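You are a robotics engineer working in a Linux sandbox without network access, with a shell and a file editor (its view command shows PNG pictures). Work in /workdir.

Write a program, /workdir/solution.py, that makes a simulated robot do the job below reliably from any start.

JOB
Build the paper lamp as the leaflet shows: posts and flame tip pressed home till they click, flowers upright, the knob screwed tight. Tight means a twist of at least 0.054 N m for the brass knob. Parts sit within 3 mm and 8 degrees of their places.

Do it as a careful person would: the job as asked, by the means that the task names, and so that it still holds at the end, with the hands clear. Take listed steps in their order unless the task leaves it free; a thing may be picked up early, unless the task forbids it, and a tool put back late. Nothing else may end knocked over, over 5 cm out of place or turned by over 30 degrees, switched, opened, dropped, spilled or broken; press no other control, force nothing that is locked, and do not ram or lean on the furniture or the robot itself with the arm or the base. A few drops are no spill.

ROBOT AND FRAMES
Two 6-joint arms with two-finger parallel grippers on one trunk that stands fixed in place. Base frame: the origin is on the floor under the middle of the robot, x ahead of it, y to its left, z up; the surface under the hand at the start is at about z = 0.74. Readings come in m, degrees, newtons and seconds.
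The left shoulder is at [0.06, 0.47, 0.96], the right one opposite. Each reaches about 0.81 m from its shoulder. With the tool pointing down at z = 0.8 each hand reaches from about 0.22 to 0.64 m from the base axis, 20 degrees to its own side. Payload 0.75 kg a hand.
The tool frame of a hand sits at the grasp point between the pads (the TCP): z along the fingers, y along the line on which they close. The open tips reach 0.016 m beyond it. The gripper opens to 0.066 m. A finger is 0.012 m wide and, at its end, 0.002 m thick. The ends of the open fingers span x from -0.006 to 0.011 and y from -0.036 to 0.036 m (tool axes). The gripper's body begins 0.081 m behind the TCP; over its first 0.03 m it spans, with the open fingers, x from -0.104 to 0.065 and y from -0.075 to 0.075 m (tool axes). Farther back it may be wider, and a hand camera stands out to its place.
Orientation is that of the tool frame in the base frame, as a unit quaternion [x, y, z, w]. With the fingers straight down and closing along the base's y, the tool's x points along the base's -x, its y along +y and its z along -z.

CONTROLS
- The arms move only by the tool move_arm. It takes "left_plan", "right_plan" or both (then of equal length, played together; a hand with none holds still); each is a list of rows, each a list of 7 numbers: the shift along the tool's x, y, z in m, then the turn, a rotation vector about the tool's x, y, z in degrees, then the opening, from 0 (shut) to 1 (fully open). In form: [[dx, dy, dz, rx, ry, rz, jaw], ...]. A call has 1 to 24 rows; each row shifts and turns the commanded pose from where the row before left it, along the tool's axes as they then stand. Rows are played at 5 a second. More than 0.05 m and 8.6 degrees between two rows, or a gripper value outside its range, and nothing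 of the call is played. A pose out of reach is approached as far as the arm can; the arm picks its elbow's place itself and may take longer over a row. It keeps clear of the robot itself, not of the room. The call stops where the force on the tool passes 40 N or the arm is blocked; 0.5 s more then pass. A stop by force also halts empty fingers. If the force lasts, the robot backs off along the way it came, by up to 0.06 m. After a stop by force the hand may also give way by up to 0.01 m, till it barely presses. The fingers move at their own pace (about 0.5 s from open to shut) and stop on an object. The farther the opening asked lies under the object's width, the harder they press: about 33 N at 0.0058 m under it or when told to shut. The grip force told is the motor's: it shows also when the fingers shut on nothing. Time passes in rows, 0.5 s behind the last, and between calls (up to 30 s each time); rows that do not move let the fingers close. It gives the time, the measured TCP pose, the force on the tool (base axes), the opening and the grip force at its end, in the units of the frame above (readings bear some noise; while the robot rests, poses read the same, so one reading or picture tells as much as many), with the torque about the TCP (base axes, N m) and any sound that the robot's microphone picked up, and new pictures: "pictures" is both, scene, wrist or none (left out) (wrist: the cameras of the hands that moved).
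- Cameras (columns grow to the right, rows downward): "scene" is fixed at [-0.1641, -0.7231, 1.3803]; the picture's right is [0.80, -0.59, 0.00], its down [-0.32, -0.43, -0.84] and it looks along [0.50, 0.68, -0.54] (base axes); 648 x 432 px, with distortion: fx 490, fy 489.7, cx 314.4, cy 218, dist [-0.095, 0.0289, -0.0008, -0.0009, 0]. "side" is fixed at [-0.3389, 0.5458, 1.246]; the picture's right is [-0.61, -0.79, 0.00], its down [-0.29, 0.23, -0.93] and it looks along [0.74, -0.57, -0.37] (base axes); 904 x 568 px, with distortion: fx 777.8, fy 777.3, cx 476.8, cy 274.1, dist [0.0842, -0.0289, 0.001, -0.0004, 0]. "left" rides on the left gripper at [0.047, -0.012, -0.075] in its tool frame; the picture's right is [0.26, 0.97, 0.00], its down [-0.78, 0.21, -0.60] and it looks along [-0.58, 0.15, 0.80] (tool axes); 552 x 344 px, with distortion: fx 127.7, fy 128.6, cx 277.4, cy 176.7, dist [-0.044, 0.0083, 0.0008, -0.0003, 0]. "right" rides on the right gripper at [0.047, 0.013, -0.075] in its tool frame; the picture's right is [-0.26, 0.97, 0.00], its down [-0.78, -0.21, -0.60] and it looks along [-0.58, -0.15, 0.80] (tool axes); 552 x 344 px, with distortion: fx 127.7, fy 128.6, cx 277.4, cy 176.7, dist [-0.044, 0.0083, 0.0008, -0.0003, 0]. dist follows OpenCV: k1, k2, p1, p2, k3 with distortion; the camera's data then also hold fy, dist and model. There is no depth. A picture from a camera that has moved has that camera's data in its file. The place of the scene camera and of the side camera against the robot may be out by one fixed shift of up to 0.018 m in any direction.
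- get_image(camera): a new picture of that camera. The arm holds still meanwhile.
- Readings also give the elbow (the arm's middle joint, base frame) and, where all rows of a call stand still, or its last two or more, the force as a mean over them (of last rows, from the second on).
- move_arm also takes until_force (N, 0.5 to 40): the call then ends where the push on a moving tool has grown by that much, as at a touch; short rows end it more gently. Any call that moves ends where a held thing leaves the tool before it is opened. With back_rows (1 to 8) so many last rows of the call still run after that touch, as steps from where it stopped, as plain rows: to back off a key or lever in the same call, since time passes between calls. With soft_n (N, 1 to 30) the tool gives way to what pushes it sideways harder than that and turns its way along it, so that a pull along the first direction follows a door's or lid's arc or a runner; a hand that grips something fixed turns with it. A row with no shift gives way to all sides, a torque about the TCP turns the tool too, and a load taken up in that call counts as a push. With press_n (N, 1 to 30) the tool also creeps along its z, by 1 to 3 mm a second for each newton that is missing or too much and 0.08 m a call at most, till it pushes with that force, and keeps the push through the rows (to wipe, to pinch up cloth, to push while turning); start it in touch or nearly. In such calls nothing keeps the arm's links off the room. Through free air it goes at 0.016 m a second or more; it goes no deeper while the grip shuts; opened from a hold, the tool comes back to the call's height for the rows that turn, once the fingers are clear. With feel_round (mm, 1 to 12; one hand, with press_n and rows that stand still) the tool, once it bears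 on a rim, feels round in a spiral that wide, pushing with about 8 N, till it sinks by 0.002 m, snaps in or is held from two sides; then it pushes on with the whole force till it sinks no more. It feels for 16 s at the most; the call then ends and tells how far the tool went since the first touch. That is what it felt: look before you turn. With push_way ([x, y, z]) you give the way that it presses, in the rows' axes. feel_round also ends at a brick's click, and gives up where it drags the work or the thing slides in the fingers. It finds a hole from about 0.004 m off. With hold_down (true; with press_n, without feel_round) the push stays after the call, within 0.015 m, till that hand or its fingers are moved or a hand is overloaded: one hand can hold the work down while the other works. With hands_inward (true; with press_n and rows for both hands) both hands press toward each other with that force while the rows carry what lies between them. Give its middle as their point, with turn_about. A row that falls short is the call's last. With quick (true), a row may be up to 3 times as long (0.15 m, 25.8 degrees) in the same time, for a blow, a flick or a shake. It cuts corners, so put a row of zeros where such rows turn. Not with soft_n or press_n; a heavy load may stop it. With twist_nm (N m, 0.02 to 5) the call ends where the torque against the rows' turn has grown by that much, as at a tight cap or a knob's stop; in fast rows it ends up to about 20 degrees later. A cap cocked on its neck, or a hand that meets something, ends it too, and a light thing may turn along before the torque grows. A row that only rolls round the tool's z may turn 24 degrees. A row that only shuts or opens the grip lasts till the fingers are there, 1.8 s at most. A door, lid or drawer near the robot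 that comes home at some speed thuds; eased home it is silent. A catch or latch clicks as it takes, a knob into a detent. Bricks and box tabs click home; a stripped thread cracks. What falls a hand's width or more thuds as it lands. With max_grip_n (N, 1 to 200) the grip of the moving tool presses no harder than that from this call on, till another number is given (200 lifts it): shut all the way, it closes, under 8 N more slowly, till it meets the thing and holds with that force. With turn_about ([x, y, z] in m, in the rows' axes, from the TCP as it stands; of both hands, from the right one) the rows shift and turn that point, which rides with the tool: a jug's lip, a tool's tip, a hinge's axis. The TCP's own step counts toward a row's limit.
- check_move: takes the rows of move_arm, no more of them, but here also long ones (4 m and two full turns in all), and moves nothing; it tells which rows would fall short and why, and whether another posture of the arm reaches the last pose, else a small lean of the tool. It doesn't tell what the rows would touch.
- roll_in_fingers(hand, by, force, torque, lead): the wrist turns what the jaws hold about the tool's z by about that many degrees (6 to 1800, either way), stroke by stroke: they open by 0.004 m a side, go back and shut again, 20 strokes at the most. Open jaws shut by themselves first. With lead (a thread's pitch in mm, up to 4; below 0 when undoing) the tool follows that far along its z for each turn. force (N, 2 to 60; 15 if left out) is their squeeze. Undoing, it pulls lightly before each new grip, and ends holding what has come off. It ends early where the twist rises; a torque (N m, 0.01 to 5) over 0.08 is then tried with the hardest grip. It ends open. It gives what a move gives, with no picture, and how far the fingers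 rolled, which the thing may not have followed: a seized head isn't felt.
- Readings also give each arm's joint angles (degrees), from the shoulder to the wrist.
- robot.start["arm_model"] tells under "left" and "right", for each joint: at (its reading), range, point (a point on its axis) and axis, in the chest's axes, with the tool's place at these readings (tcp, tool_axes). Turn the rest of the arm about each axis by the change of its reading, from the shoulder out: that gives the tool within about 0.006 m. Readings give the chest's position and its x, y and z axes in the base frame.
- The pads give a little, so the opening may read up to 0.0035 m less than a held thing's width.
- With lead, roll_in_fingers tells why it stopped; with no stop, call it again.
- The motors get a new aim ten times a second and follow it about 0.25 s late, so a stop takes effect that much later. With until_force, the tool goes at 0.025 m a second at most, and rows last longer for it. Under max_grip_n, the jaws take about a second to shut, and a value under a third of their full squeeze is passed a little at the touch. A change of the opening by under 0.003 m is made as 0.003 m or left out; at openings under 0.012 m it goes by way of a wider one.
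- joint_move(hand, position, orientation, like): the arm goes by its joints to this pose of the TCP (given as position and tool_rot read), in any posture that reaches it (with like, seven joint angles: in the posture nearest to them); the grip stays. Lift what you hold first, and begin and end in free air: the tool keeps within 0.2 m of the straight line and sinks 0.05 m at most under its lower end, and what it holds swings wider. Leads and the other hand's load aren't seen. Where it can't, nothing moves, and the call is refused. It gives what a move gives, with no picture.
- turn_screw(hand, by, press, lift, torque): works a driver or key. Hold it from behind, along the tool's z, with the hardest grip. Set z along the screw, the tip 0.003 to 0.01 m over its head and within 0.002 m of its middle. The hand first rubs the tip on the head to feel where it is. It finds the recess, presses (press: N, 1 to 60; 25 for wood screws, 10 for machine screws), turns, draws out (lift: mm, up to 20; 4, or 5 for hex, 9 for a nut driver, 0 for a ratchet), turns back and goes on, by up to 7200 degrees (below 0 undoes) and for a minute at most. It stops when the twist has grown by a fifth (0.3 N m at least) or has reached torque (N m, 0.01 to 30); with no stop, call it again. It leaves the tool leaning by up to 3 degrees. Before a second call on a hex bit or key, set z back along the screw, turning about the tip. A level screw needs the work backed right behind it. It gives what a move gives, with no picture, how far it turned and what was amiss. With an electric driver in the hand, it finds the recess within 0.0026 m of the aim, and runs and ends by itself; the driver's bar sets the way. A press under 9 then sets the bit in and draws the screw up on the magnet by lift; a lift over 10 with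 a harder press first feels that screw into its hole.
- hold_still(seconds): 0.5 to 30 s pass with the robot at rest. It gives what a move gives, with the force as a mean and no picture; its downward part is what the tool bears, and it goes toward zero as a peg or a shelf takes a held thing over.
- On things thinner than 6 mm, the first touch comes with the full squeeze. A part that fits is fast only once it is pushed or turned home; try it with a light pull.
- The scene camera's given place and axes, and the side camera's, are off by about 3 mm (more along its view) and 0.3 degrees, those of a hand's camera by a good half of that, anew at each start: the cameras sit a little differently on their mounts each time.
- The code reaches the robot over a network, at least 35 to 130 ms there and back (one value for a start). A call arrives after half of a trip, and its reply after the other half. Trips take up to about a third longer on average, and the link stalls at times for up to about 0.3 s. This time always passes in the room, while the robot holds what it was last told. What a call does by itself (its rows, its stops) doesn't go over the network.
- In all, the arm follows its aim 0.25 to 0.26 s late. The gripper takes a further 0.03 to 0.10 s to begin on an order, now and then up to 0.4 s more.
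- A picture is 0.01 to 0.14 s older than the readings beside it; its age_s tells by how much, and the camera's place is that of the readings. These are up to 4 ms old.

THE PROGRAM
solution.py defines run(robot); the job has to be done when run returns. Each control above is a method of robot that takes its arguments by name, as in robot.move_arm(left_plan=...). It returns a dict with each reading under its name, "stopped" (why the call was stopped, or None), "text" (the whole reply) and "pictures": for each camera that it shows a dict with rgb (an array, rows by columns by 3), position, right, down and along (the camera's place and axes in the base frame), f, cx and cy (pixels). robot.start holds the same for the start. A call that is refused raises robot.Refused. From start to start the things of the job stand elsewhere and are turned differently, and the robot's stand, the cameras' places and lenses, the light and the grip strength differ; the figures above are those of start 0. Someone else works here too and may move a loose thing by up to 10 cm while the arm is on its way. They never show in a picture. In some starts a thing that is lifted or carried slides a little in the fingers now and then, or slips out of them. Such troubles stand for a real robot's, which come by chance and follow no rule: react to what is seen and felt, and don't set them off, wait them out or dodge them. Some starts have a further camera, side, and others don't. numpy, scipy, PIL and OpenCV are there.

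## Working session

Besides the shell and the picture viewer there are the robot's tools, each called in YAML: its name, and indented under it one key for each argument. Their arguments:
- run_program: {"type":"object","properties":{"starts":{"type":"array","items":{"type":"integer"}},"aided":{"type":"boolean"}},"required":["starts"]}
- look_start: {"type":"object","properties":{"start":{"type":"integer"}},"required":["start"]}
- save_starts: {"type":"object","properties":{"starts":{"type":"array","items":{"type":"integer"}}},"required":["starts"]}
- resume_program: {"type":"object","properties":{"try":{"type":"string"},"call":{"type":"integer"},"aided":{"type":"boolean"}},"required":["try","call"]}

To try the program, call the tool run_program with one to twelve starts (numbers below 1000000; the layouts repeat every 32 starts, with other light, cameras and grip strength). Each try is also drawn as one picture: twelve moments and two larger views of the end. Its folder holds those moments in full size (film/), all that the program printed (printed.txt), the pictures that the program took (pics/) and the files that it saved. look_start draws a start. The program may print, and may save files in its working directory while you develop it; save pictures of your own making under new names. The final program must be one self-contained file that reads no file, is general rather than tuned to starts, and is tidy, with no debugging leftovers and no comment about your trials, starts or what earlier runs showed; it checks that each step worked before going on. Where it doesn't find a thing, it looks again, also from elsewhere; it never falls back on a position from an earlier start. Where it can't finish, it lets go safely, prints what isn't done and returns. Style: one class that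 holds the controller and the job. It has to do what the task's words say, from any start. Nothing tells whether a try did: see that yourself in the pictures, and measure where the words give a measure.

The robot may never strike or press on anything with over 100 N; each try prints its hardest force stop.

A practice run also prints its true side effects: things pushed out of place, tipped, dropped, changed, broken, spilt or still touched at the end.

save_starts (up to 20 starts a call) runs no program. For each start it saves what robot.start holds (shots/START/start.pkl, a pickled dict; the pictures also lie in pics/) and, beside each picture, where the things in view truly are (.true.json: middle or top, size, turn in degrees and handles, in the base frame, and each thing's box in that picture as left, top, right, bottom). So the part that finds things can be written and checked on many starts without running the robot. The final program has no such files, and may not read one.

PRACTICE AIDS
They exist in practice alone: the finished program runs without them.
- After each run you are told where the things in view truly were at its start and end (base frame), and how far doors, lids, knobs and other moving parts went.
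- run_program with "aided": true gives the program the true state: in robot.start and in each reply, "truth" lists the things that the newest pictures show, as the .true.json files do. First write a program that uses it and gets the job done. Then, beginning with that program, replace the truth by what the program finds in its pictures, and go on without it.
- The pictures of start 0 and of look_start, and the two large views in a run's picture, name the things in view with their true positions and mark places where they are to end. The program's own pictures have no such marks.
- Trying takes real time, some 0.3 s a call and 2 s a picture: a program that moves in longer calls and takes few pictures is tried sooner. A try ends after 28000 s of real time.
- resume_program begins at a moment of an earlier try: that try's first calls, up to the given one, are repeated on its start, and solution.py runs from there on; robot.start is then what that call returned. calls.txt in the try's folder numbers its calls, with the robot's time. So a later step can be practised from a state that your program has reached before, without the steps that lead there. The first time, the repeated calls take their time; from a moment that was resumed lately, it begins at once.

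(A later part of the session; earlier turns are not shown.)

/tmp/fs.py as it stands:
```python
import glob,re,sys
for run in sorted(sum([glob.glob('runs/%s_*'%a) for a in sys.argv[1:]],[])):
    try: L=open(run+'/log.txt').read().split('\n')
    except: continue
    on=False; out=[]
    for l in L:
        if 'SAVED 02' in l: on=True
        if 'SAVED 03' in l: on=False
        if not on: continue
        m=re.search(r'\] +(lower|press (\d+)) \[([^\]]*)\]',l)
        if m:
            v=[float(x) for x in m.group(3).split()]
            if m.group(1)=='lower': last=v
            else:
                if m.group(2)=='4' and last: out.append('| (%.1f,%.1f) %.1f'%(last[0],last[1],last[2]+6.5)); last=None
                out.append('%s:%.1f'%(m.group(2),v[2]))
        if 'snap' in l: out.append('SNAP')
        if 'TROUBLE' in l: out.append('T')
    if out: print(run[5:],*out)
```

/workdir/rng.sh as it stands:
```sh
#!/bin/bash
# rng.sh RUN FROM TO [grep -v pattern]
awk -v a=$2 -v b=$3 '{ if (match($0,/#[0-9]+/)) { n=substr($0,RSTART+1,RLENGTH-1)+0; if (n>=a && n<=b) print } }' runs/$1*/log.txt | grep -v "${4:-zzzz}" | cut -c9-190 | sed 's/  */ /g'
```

run_program:
  starts: [21,32,34,37,38,43,44,45]

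```text
start 21: the program ran to its end; ended at 1085 s after 834 calls; force stops 0; side effects: none; picture: runs/039_start21/film.png
truly, at the start (base frame, m): battery candle middle [0.319, 0.066, 0.773], turned -101.0 degrees; paper pane middle [0.435, 0.185, 0.815], turned 0.0 degrees; paper pane middle [0.435, 0.233, 0.815], turned 0.0 degrees; paper pane middle [0.435, 0.281, 0.815], turned 0.0 degrees; paper pane middle [0.435, 0.329, 0.815], turned 0.0 degrees; lattice lid middle [0.399, -0.385, 0.758], turned -169.0 degrees; flame tip middle [0.357, 0.295, 0.757], turned -24.0 degrees; grooved post middle [0.295, -0.139, 0.766], turned -147.0 degrees; grooved post middle [0.343, -0.139, 0.766], turned -147.0 degrees; grooved post middle [0.391, -0.139, 0.766], turned -147.0 degrees; grooved post middle [0.439, -0.139, 0.766], turned -147.0 degrees; brass knob middle [0.335, 0.37, 0.759], turned 103.0 degrees; lamp base middle [0.42, 0.05, 0.762], turned -90.0 degrees; wind-up radio crank middle [0.444, 0.595, 0.839], turned to -0.0 degrees (shut 0.0, open 360.0); grey craft board middle [0.385, 0.05, 0.758], turned -90.0 degrees; fifty yen coin middle [0.555, 0.398, 0.745], turned -31.0 degrees
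truly, at the end (base frame, m): battery candle middle [0.421, 0.049, 0.795], turned -80.0 degrees; paper pane middle [0.421, 0.099, 0.835], turned 0.0 degrees; paper pane middle [0.47, 0.048, 0.835], turned -90.0 degrees; paper pane middle [0.42, -0.001, 0.835], turned -1.0 degrees; paper pane middle [0.371, 0.049, 0.835], turned -90.0 degrees; lattice lid middle [0.421, 0.049, 0.912], turned -1.0 degrees; flame tip middle [0.421, 0.049, 0.83], turned -121.0 degrees; grooved post middle [0.471, 0.099, 0.834], turned 88.0 degrees; grooved post middle [0.471, -0.001, 0.834], turned 93.0 degrees; grooved post middle [0.371, -0.001, 0.834], turned 2.0 degrees; grooved post middle [0.371, 0.099, 0.834], turned 178.0 degrees; brass knob middle [0.421, 0.049, 0.924], turned -157.0 degrees; washers drawer middle [0.381, -0.654, 1.083], slid to 0.0 (shut 0.0, open 0.095); spares drawer middle [0.381, -0.654, 1.024], slid to 0.0 (shut 0.0, open 0.095); cells drawer middle [0.381, -0.654, 1.142], slid to -0.0 (shut 0.0, open 0.095); wind-up radio crank middle [0.444, 0.595, 0.839], turned to -0.0 degrees (shut 0.0, open 360.0)
truly, parts that move: wind-up radio crank turns from 0 (shut) to 360 (open) degrees: -0 at the start, -0 to -0 on the way, -0 at the end; spares drawer slides from 0 (shut) to 95 (open) mm: 0 at the start, 0 to 0 on the way, 0 at the end; cash box left dial turns from 0 (shut) to 324 (open) degrees: 0 at the start, 0 to 0 on the way, 0 at the end; calculator plus button slides from 0 (shut) to 2 (open) mm: -0 at the start, -0 to -0 on the way, -0 at the end; calculator equals button slides from 0 (shut) to 2 (open) mm: -0 at the start, -0 to -0 on the way, -0 at the end; washers drawer slides from 0 (shut) to 95 (open) mm: 0 at the start, 0 to 0 on the way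, 0 at the end; fuses drawer slides from 0 (shut) to 95 (open) mm: -0 at the start, -0 to -0 on the way, -0 at the end; calculator clear button slides from 0 (shut) to 2 (open) mm: -0 at the start, -0 to -0 on the way, -0 at the end
The knob is tight, with about 0.19 N m.

start 32: the program ran to its end; ended at 1047 s after 845 calls; force stops 0; side effects: none; picture: runs/039_start32/film.png
truly, at the start (base frame, m): battery candle middle [0.251, 0.036, 0.77], turned -8.0 degrees; paper pane middle [0.435, 0.135, 0.815], turned 0.0 degrees; paper pane middle [0.435, 0.183, 0.815], turned 0.0 degrees; paper pane middle [0.435, 0.231, 0.815], turned 0.0 degrees; paper pane middle [0.435, 0.279, 0.815], turned 0.0 degrees; lattice lid middle [0.431, -0.398, 0.758], turned 153.0 degrees; flame tip middle [0.267, 0.219, 0.757], turned 14.0 degrees; grooved post middle [0.295, -0.189, 0.766], turned -151.0 degrees; grooved post middle [0.343, -0.189, 0.766], turned -151.0 degrees; grooved post middle [0.391, -0.189, 0.766], turned -151.0 degrees; grooved post middle [0.439, -0.189, 0.766], turned -151.0 degrees; brass knob middle [0.395, 0.351, 0.759], turned 153.0 degrees; lamp base middle [0.42, 0.0, 0.762], turned -90.0 degrees; grey craft board middle [0.385, 0.0, 0.758], turned -90.0 degrees; calculator plus button middle [0.541, 0.109, 0.756], slid to -0.0 (shut 0.0, open 0.002); lamp leaflet middle [0.629, -0.23, 0.873], turned -90.0 degrees
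truly, at the end (base frame, m): battery candle middle [0.423, 0.001, 0.795], turned -73.0 degrees; paper pane middle [0.423, 0.052, 0.835], turned -1.0 degrees; paper pane middle [0.473, 0.002, 0.835], turned -90.0 degrees; paper pane middle [0.423, -0.048, 0.835], turned 179.0 degrees; paper pane middle [0.373, 0.003, 0.835], turned -90.0 degrees; lattice lid middle [0.423, 0.002, 0.912], turned -1.0 degrees; flame tip middle [0.423, 0.001, 0.83], turned 152.0 degrees; grooved post middle [0.473, 0.052, 0.834], turned 92.0 degrees; grooved post middle [0.373, -0.048, 0.834], turned 2.0 degrees; grooved post middle [0.473, -0.048, 0.834], turned 92.0 degrees; grooved post middle [0.373, 0.052, 0.834], turned 2.0 degrees; brass knob middle [0.423, 0.002, 0.924], turned -106.0 degrees; wind-up radio crank middle [0.435, 0.517, 0.839], turned to -0.0 degrees (shut 0.0, open 360.0); washers drawer middle [0.381, -0.704, 1.083], slid to 0.0 (shut 0.0, open 0.095); spares drawer middle [0.381, -0.704, 1.024], slid to 0.0 (shut 0.0, open 0.095); cells drawer middle [0.381, -0.704, 1.142], slid to -0.0 (shut 0.0, open 0.095)
truly, parts that move: calculator plus button slides from 0 (shut) to 2 (open) mm: -0 at the start, -0 to -0 on the way, -0 at the end; wind-up radio crank turns from 0 (shut) to 360 (open) degrees: -0 at the start, -0 to -0 on the way, -0 at the end; wind-up radio mode switch slides from 0 (shut) to 16 (open) mm: 0 at the start, 0 to 0 on the way, 0 at the end; spares drawer slides from 0 (shut) to 95 (open) mm: 0 at the start, 0 to 0 on the way, 0 at the end; calculator equals button slides from 0 (shut) to 2 (open) mm: -0 at the start, -0 to -0 on the way, -0 at the end; washers drawer slides from 0 (shut) to 95 (open) mm: 0 at the start, 0 to 0 on the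 way, 0 at the end; calculator zero button slides from 0 (shut) to 2 (open) mm: -0 at the start, -0 to -0 on the way, -0 at the end; calculator clear button slides from 0 (shut) to 2 (open) mm: -0 at the start, -0 to -0 on the way, -0 at the end
The knob is tight, with about 0.20 N m.

start 34: the program ran to its end; ended at 1095 s after 851 calls; force stops 0; side effects: none; picture: runs/039_start34/film.png
truly, at the start (base frame, m): battery candle middle [0.345, 0.002, 0.773], turned -124.0 degrees; paper pane middle [0.485, 0.185, 0.815], turned 0.0 degrees; paper pane middle [0.485, 0.233, 0.815], turned 0.0 degrees; paper pane middle [0.485, 0.281, 0.815], turned 0.0 degrees; paper pane middle [0.485, 0.329, 0.815], turned 0.0 degrees; lattice lid middle [0.387, -0.313, 0.758], turned 14.0 degrees; flame tip middle [0.338, 0.067, 0.757], turned -55.0 degrees; grooved post middle [0.345, -0.139, 0.766], turned -144.0 degrees; grooved post middle [0.393, -0.139, 0.766], turned -144.0 degrees; grooved post middle [0.441, -0.139, 0.766], turned -144.0 degrees; grooved post middle [0.489, -0.139, 0.766], turned -144.0 degrees; brass knob middle [0.302, 0.223, 0.751], turned 45.0 degrees; grey craft board middle [0.435, 0.05, 0.758], turned -90.0 degrees; lamp base middle [0.47, 0.05, 0.762], turned -90.0 degrees; calculator zero button middle [0.591, 0.214, 0.756], slid to -0.0 (shut 0.0, open 0.002); calculator clear button middle [0.591, 0.241, 0.756], slid to -0.0 (shut 0.0, open 0.002)
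truly, at the end (base frame, m): battery candle middle [0.467, 0.048, 0.795], turned -127.0 degrees; paper pane middle [0.469, 0.099, 0.835], turned -2.0 degrees; paper pane middle [0.517, 0.046, 0.835], turned -92.0 degrees; paper pane middle [0.465, -0.001, 0.835], turned -3.0 degrees; paper pane middle [0.417, 0.05, 0.835], turned -92.0 degrees; lattice lid middle [0.467, 0.048, 0.912], turned -3.0 degrees; flame tip middle [0.467, 0.048, 0.83], turned -156.0 degrees; grooved post middle [0.419, 0.101, 0.834], turned 177.0 degrees; grooved post middle [0.415, 0.001, 0.834], turned 0.0 degrees; grooved post middle [0.519, 0.096, 0.834], turned 176.0 degrees; grooved post middle [0.515, -0.004, 0.834], turned 88.0 degrees; brass knob middle [0.467, 0.048, 0.924], turned -178.0 degrees; washers drawer middle [0.431, -0.654, 1.083], slid to 0.0 (shut 0.0, open 0.095); spares drawer middle [0.431, -0.654, 1.024], slid to 0.0 (shut 0.0, open 0.095); cells drawer middle [0.431, -0.654, 1.142], slid to -0.0 (shut 0.0, open 0.095); folded glasses middle [0.424, -0.532, 0.761], turned 15.0 degrees
truly, parts that move: calculator zero button slides from 0 (shut) to 2 (open) mm: -0 at the start, -0 to -0 on the way, -0 at the end; calculator clear button slides from 0 (shut) to 2 (open) mm: -0 at the start, -0 to -0 on the way, -0 at the end; wind-up radio crank turns from 0 (shut) to 360 (open) degrees: -0 at the start, -0 to -0 on the way, -0 at the end; wind-up radio mode switch slides from 0 (shut) to 16 (open) mm: 0 at the start, 0 to 0 on the way, 0 at the end; right pencil drawer slides from 0 (shut) to 300 (open) mm: 0 at the start, 0 to 0 on the way, 0 at the end; spares drawer slides from 0 (shut) to 95 (open) mm: 0 at the start, 0 to 0 on the way, 0 at the end; top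 desk drawer slides from 0 (shut) to 364 (open) mm: 0 at the start, 0 to 0 on the way, 0 at the end; calculator plus button slides from 0 (shut) to 2 (open) mm: -0 at the start, -0 to -0 on the way, -0 at the end
The knob is tight, with about 0.21 N m.

start 37: the program ran to its end; ended at 1143 s after 888 calls; force stops 0; side effects: none; picture: runs/039_start37/film.png
truly, at the start (base frame, m): battery candle middle [0.324, 0.023, 0.773], turned 165.0 degrees; paper pane middle [0.485, 0.035, 0.815], turned 0.0 degrees; paper pane middle [0.485, 0.083, 0.815], turned 0.0 degrees; paper pane middle [0.485, 0.131, 0.815], turned 0.0 degrees; paper pane middle [0.485, 0.179, 0.815], turned 0.0 degrees; lattice lid middle [0.388, -0.534, 0.758], turned -116.0 degrees; flame tip middle [0.322, 0.236, 0.757], turned -139.0 degrees; grooved post middle [0.345, -0.289, 0.766], turned -138.0 degrees; grooved post middle [0.393, -0.289, 0.766], turned -138.0 degrees; grooved post middle [0.441, -0.289, 0.766], turned -138.0 degrees; grooved post middle [0.489, -0.289, 0.766], turned -138.0 degrees; brass knob middle [0.379, 0.148, 0.759], turned -45.0 degrees; lamp base middle [0.47, -0.1, 0.762], turned -90.0 degrees; grey craft board middle [0.435, -0.1, 0.758], turned -90.0 degrees; calculator clear button middle [0.591, 0.091, 0.756], slid to -0.0 (shut 0.0, open 0.002); calculator zero button middle [0.591, 0.064, 0.756], slid to -0.0 (shut 0.0, open 0.002)
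truly, at the end (base frame, m): battery candle middle [0.473, -0.098, 0.795], turned 146.0 degrees; paper pane middle [0.472, -0.049, 0.835], turned 180.0 degrees; paper pane middle [0.522, -0.099, 0.835], turned -90.0 degrees; paper pane middle [0.472, -0.149, 0.835], turned 180.0 degrees; paper pane middle [0.423, -0.099, 0.835], turned -90.0 degrees; lattice lid middle [0.472, -0.098, 0.912], turned 179.0 degrees; flame tip middle [0.473, -0.098, 0.83], turned 164.0 degrees; grooved post middle [0.422, -0.149, 0.834], turned 91.0 degrees; grooved post middle [0.522, -0.049, 0.834], turned 93.0 degrees; grooved post middle [0.522, -0.149, 0.834], turned 92.0 degrees; grooved post middle [0.422, -0.049, 0.834], turned 2.0 degrees; brass knob middle [0.472, -0.098, 0.924], turned -146.0 degrees; wind-up radio crank middle [0.502, 0.442, 0.839], turned to -0.0 degrees (shut 0.0, open 360.0); bunch of keys middle [0.383, 0.446, 0.743], turned 26.0 degrees; wind-up radio middle [0.502, 0.475, 0.782], turned -90.0 degrees; washers drawer middle [0.431, -0.804, 1.083], slid to 0.0 (shut 0.0, open 0.095)
truly, parts that move: calculator clear button slides from 0 (shut) to 2 (open) mm: -0 at the start, -0 to -0 on the way, -0 at the end; calculator zero button slides from 0 (shut) to 2 (open) mm: -0 at the start, -0 to -0 on the way, -0 at the end; calculator plus button slides from 0 (shut) to 2 (open) mm: -0 at the start, -0 to -0 on the way, -0 at the end; spares drawer slides from 0 (shut) to 95 (open) mm: 0 at the start, 0 to 0 on the way, 0 at the end; cash box left dial turns from 0 (shut) to 324 (open) degrees: 0 at the start, 0 to 0 on the way, 0 at the end; calculator equals button slides from 0 (shut) to 2 (open) mm: -0 at the start, -0 to -0 on the way, -0 at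 the end; washers drawer slides from 0 (shut) to 95 (open) mm: 0 at the start, 0 to 0 on the way, 0 at the end; wind-up radio crank turns from 0 (shut) to 360 (open) degrees: -0 at the start, -0 to -0 on the way, -0 at the end
The knob is tight, with about 0.16 N m.

start 38: the program ran to its end; ended at 1108 s after 883 calls; force stops 0; side effects: none; picture: runs/039_start38/film.png
truly, at the start (base frame, m): battery candle middle [0.429, 0.036, 0.773], turned 14.0 degrees; paper pane middle [0.585, 0.035, 0.815], turned 0.0 degrees; paper pane middle [0.585, 0.083, 0.815], turned 0.0 degrees; paper pane middle [0.585, 0.131, 0.815], turned 0.0 degrees; paper pane middle [0.585, 0.179, 0.815], turned 0.0 degrees; lattice lid middle [0.563, -0.533, 0.758], turned -95.0 degrees; flame tip middle [0.51, 0.187, 0.757], turned 49.0 degrees; grooved post middle [0.445, -0.289, 0.766], turned -144.0 degrees; grooved post middle [0.493, -0.289, 0.766], turned -144.0 degrees; grooved post middle [0.541, -0.289, 0.766], turned -144.0 degrees; grooved post middle [0.589, -0.289, 0.766], turned -144.0 degrees; brass knob middle [0.433, 0.129, 0.759], turned -108.0 degrees; grey craft board middle [0.535, -0.1, 0.758], turned -90.0 degrees; lamp base middle [0.57, -0.1, 0.762], turned -90.0 degrees
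truly, at the end (base frame, m): battery candle middle [0.484, -0.135, 0.795], turned -6.0 degrees; paper pane middle [0.481, -0.085, 0.835], turned -176.0 degrees; paper pane middle [0.534, -0.131, 0.835], turned -86.0 degrees; paper pane middle [0.488, -0.185, 0.835], turned -176.0 degrees; paper pane middle [0.435, -0.138, 0.835], turned -86.0 degrees; lattice lid middle [0.459, -0.014, 0.77], turned 177.0 degrees; flame tip middle [0.484, -0.135, 0.83], turned -123.0 degrees; grooved post middle [0.438, -0.188, 0.834], turned 96.0 degrees; grooved post middle [0.531, -0.081, 0.834], turned 7.0 degrees; grooved post middle [0.538, -0.181, 0.834], turned 96.0 degrees; grooved post middle [0.431, -0.088, 0.834], turned 6.0 degrees; brass knob middle [0.459, -0.01, 0.788], turned 180.0 degrees; bunch of keys middle [0.501, 0.473, 0.743], turned -5.0 degrees; wind-up radio crank middle [0.599, 0.463, 0.839], turned to -0.0 degrees (shut 0.0, open 360.0); wind-up radio mode switch middle [0.567, 0.48, 0.771], slid to 0.0 (shut 0.0, open 0.016)
truly, parts that move: right pencil drawer slides from 0 (shut) to 300 (open) mm: 0 at the start, 0 to 0 on the way, 0 at the end; spares drawer slides from 0 (shut) to 95 (open) mm: 0 at the start, 0 to 0 on the way, 0 at the end; top desk drawer slides from 0 (shut) to 364 (open) mm: 0 at the start, 0 to 0 on the way, 0 at the end; calculator plus button slides from 0 (shut) to 2 (open) mm: -0 at the start, -0 to -0 on the way, -0 at the end; calculator clear button slides from 0 (shut) to 2 (open) mm: -0 at the start, -0 to -0 on the way, -0 at the end; calculator zero button slides from 0 (shut) to 2 (open) mm: -0 at the start, -0 to -0 on the way, -0 at the end; calculator equals button slides from 0 (shut) to 2 (open) mm: -0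 at the start, -0 to -0 on the way, -0 at the end; wind-up radio mode switch slides from 0 (shut) to 16 (open) mm: 0 at the start, 0 to 0 on the way, 0 at the end
Trouble: the lamp is not where it was.
Trouble: the lamp is not where it was.
Trouble: the lamp is not where it was.
Trouble: the lamp is not where it was.
Trouble: the lamp is not where it was.
Trouble: the lamp is not where it was.
GAVE UP the lamp is not where it was

start 43: the program ran to its end; ended at 1278 s after 946 calls; force stops 0; side effects: none; picture: runs/039_start43/film.png
truly, at the start (base frame, m): battery candle middle [0.322, 0.071, 0.773], turned -134.0 degrees; paper pane middle [0.485, 0.085, 0.815], turned 0.0 degrees; paper pane middle [0.485, 0.133, 0.815], turned 0.0 degrees; paper pane middle [0.485, 0.181, 0.815], turned 0.0 degrees; paper pane middle [0.485, 0.229, 0.815], turned 0.0 degrees; lattice lid middle [0.421, -0.498, 0.757], turned -108.0 degrees; flame tip middle [0.354, -0.054, 0.757], turned -137.0 degrees; grooved post middle [0.345, -0.239, 0.766], turned -146.0 degrees; grooved post middle [0.393, -0.239, 0.766], turned -146.0 degrees; grooved post middle [0.441, -0.239, 0.766], turned -146.0 degrees; grooved post middle [0.489, -0.239, 0.766], turned -146.0 degrees; brass knob middle [0.478, 0.296, 0.759], turned -137.0 degrees; lamp base middle [0.47, -0.05, 0.762], turned -90.0 degrees; grey craft board middle [0.435, -0.05, 0.758], turned -90.0 degrees; calculator clear button middle [0.591, 0.141, 0.756], slid to -0.0 (shut 0.0, open 0.002); calculator zero button middle [0.591, 0.114, 0.756], slid to -0.0 (shut 0.0, open 0.002)
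truly, at the end (base frame, m): battery candle middle [0.473, -0.058, 0.795], turned -157.0 degrees; paper pane middle [0.476, -0.008, 0.835], turned -3.0 degrees; paper pane middle [0.523, -0.061, 0.835], turned -93.0 degrees; paper pane middle [0.47, -0.109, 0.835], turned 177.0 degrees; paper pane middle [0.423, -0.056, 0.835], turned -93.0 degrees; lattice lid middle [0.473, -0.058, 0.912], turned -94.0 degrees; flame tip middle [0.473, -0.058, 0.83], turned -155.0 degrees; grooved post middle [0.421, -0.106, 0.834], turned 89.0 degrees; grooved post middle [0.525, -0.011, 0.834], turned 89.0 degrees; grooved post middle [0.521, -0.111, 0.834], turned 89.0 degrees; grooved post middle [0.426, -0.006, 0.834], turned 0.0 degrees; brass knob middle [0.473, -0.058, 0.924], turned -60.0 degrees; wind-up radio crank middle [0.494, 0.485, 0.839], turned to -0.0 degrees (shut 0.0, open 360.0); bunch of keys middle [0.394, 0.513, 0.743], turned 16.0 degrees; washers drawer middle [0.431, -0.754, 1.083], slid to 0.0 (shut 0.0, open 0.095); spares drawer middle [0.431, -0.754, 1.024], slid to 0.0 (shut 0.0, open 0.095)
truly, parts that move: calculator clear button slides from 0 (shut) to 2 (open) mm: -0 at the start, -0 to -0 on the way, -0 at the end; calculator zero button slides from 0 (shut) to 2 (open) mm: -0 at the start, -0 to -0 on the way, -0 at the end; wind-up radio crank turns from 0 (shut) to 360 (open) degrees: -0 at the start, -0 to -0 on the way, -0 at the end; calculator plus button slides from 0 (shut) to 2 (open) mm: -0 at the start, -0 to -0 on the way, -0 at the end; spares drawer slides from 0 (shut) to 95 (open) mm: 0 at the start, 0 to 0 on the way, 0 at the end; cash box left dial turns from 0 (shut) to 324 (open) degrees: 0 at the start, 0 to 0 on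 the way, 0 at the end; calculator equals button slides from 0 (shut) to 2 (open) mm: -0 at the start, -0 to -0 on the way, -0 at the end; washers drawer slides from 0 (shut) to 95 (open) mm: 0 at the start, 0 to 0 on the way, 0 at the end
The knob is tight, with about 0.21 N m.

start 44: the program ran to its end; ended at 1267 s after 1020 calls; force stops 0; side effects: none; picture: runs/039_start44/film.png
truly, at the start (base frame, m): battery candle middle [0.351, 0.013, 0.77], turned 90.0 degrees; paper pane middle [0.535, 0.035, 0.815], turned 0.0 degrees; paper pane middle [0.535, 0.083, 0.815], turned 0.0 degrees; paper pane middle [0.535, 0.131, 0.815], turned 0.0 degrees; paper pane middle [0.535, 0.179, 0.815], turned 0.0 degrees; lattice lid middle [0.494, -0.534, 0.758], turned 132.0 degrees; flame tip middle [0.42, 0.168, 0.757], turned 61.0 degrees; grooved post middle [0.395, -0.289, 0.766], turned -148.0 degrees; grooved post middle [0.443, -0.289, 0.766], turned -148.0 degrees; grooved post middle [0.491, -0.289, 0.766], turned -148.0 degrees; grooved post middle [0.539, -0.289, 0.766], turned -148.0 degrees; brass knob middle [0.46, 0.22, 0.759], turned -131.0 degrees; lamp base middle [0.52, -0.1, 0.762], turned -90.0 degrees; grey craft board middle [0.485, -0.1, 0.758], turned -90.0 degrees; wind-up radio crank middle [0.542, 0.403, 0.839], turned to -0.0 degrees (shut 0.0, open 360.0); calculator clear button middle [0.641, 0.091, 0.756], slid to -0.0 (shut 0.0, open 0.002)
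truly, at the end (base frame, m): battery candle middle [0.476, -0.132, 0.795], turned 101.0 degrees; paper pane middle [0.47, -0.083, 0.835], turned -173.0 degrees; paper pane middle [0.525, -0.126, 0.835], turned -83.0 degrees; paper pane middle [0.483, -0.182, 0.835], turned -173.0 degrees; paper pane middle [0.427, -0.139, 0.835], turned -83.0 degrees; lattice lid middle [0.476, -0.132, 0.912], turned 7.0 degrees; flame tip middle [0.476, -0.132, 0.83], turned 159.0 degrees; grooved post middle [0.433, -0.188, 0.834], turned 99.0 degrees; grooved post middle [0.519, -0.076, 0.834], turned 10.0 degrees; grooved post middle [0.532, -0.175, 0.834], turned 99.0 degrees; grooved post middle [0.42, -0.089, 0.834], turned 9.0 degrees; brass knob middle [0.476, -0.132, 0.924], turned 176.0 degrees; bunch of keys middle [0.427, 0.474, 0.743], turned 14.0 degrees; wind-up radio crank middle [0.542, 0.403, 0.839], turned to -0.0 degrees (shut 0.0, open 360.0); wind-up radio mode switch middle [0.511, 0.421, 0.771], slid to 0.0 (shut 0.0, open 0.016); wind-up radio middle [0.549, 0.435, 0.782], turned -102.0 degrees
truly, parts that move: wind-up radio crank turns from 0 (shut) to 360 (open) degrees: -0 at the start, -0 to -0 on the way, -0 at the end; calculator clear button slides from 0 (shut) to 2 (open) mm: -0 at the start, -0 to -0 on the way, -0 at the end; calculator plus button slides from 0 (shut) to 2 (open) mm: -0 at the start, -0 to -0 on the way, -0 at the end; cash box right dial turns from 0 (shut) to 324 (open) degrees: 0 at the start, 0 to 0 on the way, 0 at the end; spares drawer slides from 0 (shut) to 95 (open) mm: 0 at the start, 0 to 0 on the way, 0 at the end; cash box left dial turns from 0 (shut) to 324 (open) degrees: 0 at the start, 0 to 0 on the way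, 0 at the end; calculator equals button slides from 0 (shut) to 2 (open) mm: -0 at the start, -0 to -0 on the way, -0 at the end; calculator zero button slides from 0 (shut) to 2 (open) mm: -0 at the start, -0 to -0 on the way, -0 at the end
Trouble: the flame does not sit in its place.
The knob is tight, with about 0.12 N m.

start 45: the program ran to its end; ended at 1143 s after 854 calls; force stops 0; side effects: none; picture: runs/039_start45/film.png
truly, at the start (base frame, m): battery candle middle [0.401, -0.003, 0.773], turned -60.0 degrees; paper pane middle [0.535, 0.185, 0.815], turned 0.0 degrees; paper pane middle [0.535, 0.233, 0.815], turned 0.0 degrees; paper pane middle [0.535, 0.281, 0.815], turned 0.0 degrees; paper pane middle [0.535, 0.329, 0.815], turned 0.0 degrees; lattice lid middle [0.482, -0.368, 0.758], turned -64.0 degrees; flame tip middle [0.421, 0.085, 0.757], turned -50.0 degrees; grooved post middle [0.395, -0.139, 0.766], turned -145.0 degrees; grooved post middle [0.443, -0.139, 0.766], turned -145.0 degrees; grooved post middle [0.491, -0.139, 0.766], turned -145.0 degrees; grooved post middle [0.539, -0.139, 0.766], turned -145.0 degrees; brass knob middle [0.438, 0.406, 0.759], turned -46.0 degrees; grey craft board middle [0.485, 0.05, 0.758], turned -90.0 degrees; calculator clear button middle [0.641, 0.24, 0.756], slid to -0.0 (shut 0.0, open 0.002); calculator zero button middle [0.641, 0.213, 0.756], slid to -0.0 (shut 0.0, open 0.002); calculator equals button middle [0.641, 0.186, 0.756], slid to -0.0 (shut 0.0, open 0.002)
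truly, at the end (base frame, m): battery candle middle [0.423, 0.046, 0.795], turned -78.0 degrees; paper pane middle [0.42, 0.095, 0.835], turned 4.0 degrees; paper pane middle [0.472, 0.049, 0.835], turned -86.0 degrees; paper pane middle [0.426, -0.004, 0.835], turned -176.0 degrees; paper pane middle [0.373, 0.042, 0.835], turned -87.0 degrees; lattice lid middle [0.423, 0.046, 0.912], turned -87.0 degrees; flame tip middle [0.423, 0.046, 0.829], turned -169.0 degrees; grooved post middle [0.37, 0.093, 0.834], turned 4.0 degrees; grooved post middle [0.376, -0.007, 0.834], turned 6.0 degrees; grooved post middle [0.47, 0.099, 0.834], turned 93.0 degrees; grooved post middle [0.476, -0.001, 0.834], turned 93.0 degrees; brass knob middle [0.423, 0.046, 0.924], turned -144.0 degrees; washers drawer middle [0.481, -0.654, 1.083], slid to 0.0 (shut 0.0, open 0.095); spares drawer middle [0.481, -0.654, 1.024], slid to 0.0 (shut 0.0, open 0.095); cells drawer middle [0.481, -0.654, 1.142], slid to -0.0 (shut 0.0, open 0.095); folded glasses middle [0.449, -0.56, 0.761], turned 27.0 degrees
truly, parts that move: calculator clear button slides from 0 (shut) to 2 (open) mm: -0 at the start, -0 to -0 on the way, -0 at the end; calculator zero button slides from 0 (shut) to 2 (open) mm: -0 at the start, -0 to -0 on the way, -0 at the end; calculator equals button slides from 0 (shut) to 2 (open) mm: -0 at the start, -0 to -0 on the way, -0 at the end; wind-up radio crank turns from 0 (shut) to 360 (open) degrees: -0 at the start, -0 to -0 on the way, -0 at the end; right pencil drawer slides from 0 (shut) to 300 (open) mm: 0 at the start, 0 to 0 on the way, 0 at the end; top desk drawer slides from 0 (shut) to 364 (open) mm: 0 at the start, 0 to 0 on the way, 0 at the end;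 spares drawer slides from 0 (shut) to 95 (open) mm: 0 at the start, 0 to 0 on the way, 0 at the end; calculator plus button slides from 0 (shut) to 2 (open) mm: -0 at the start, -0 to -0 on the way, -0 at the end
The knob is tight, with about 0.17 N m.
```

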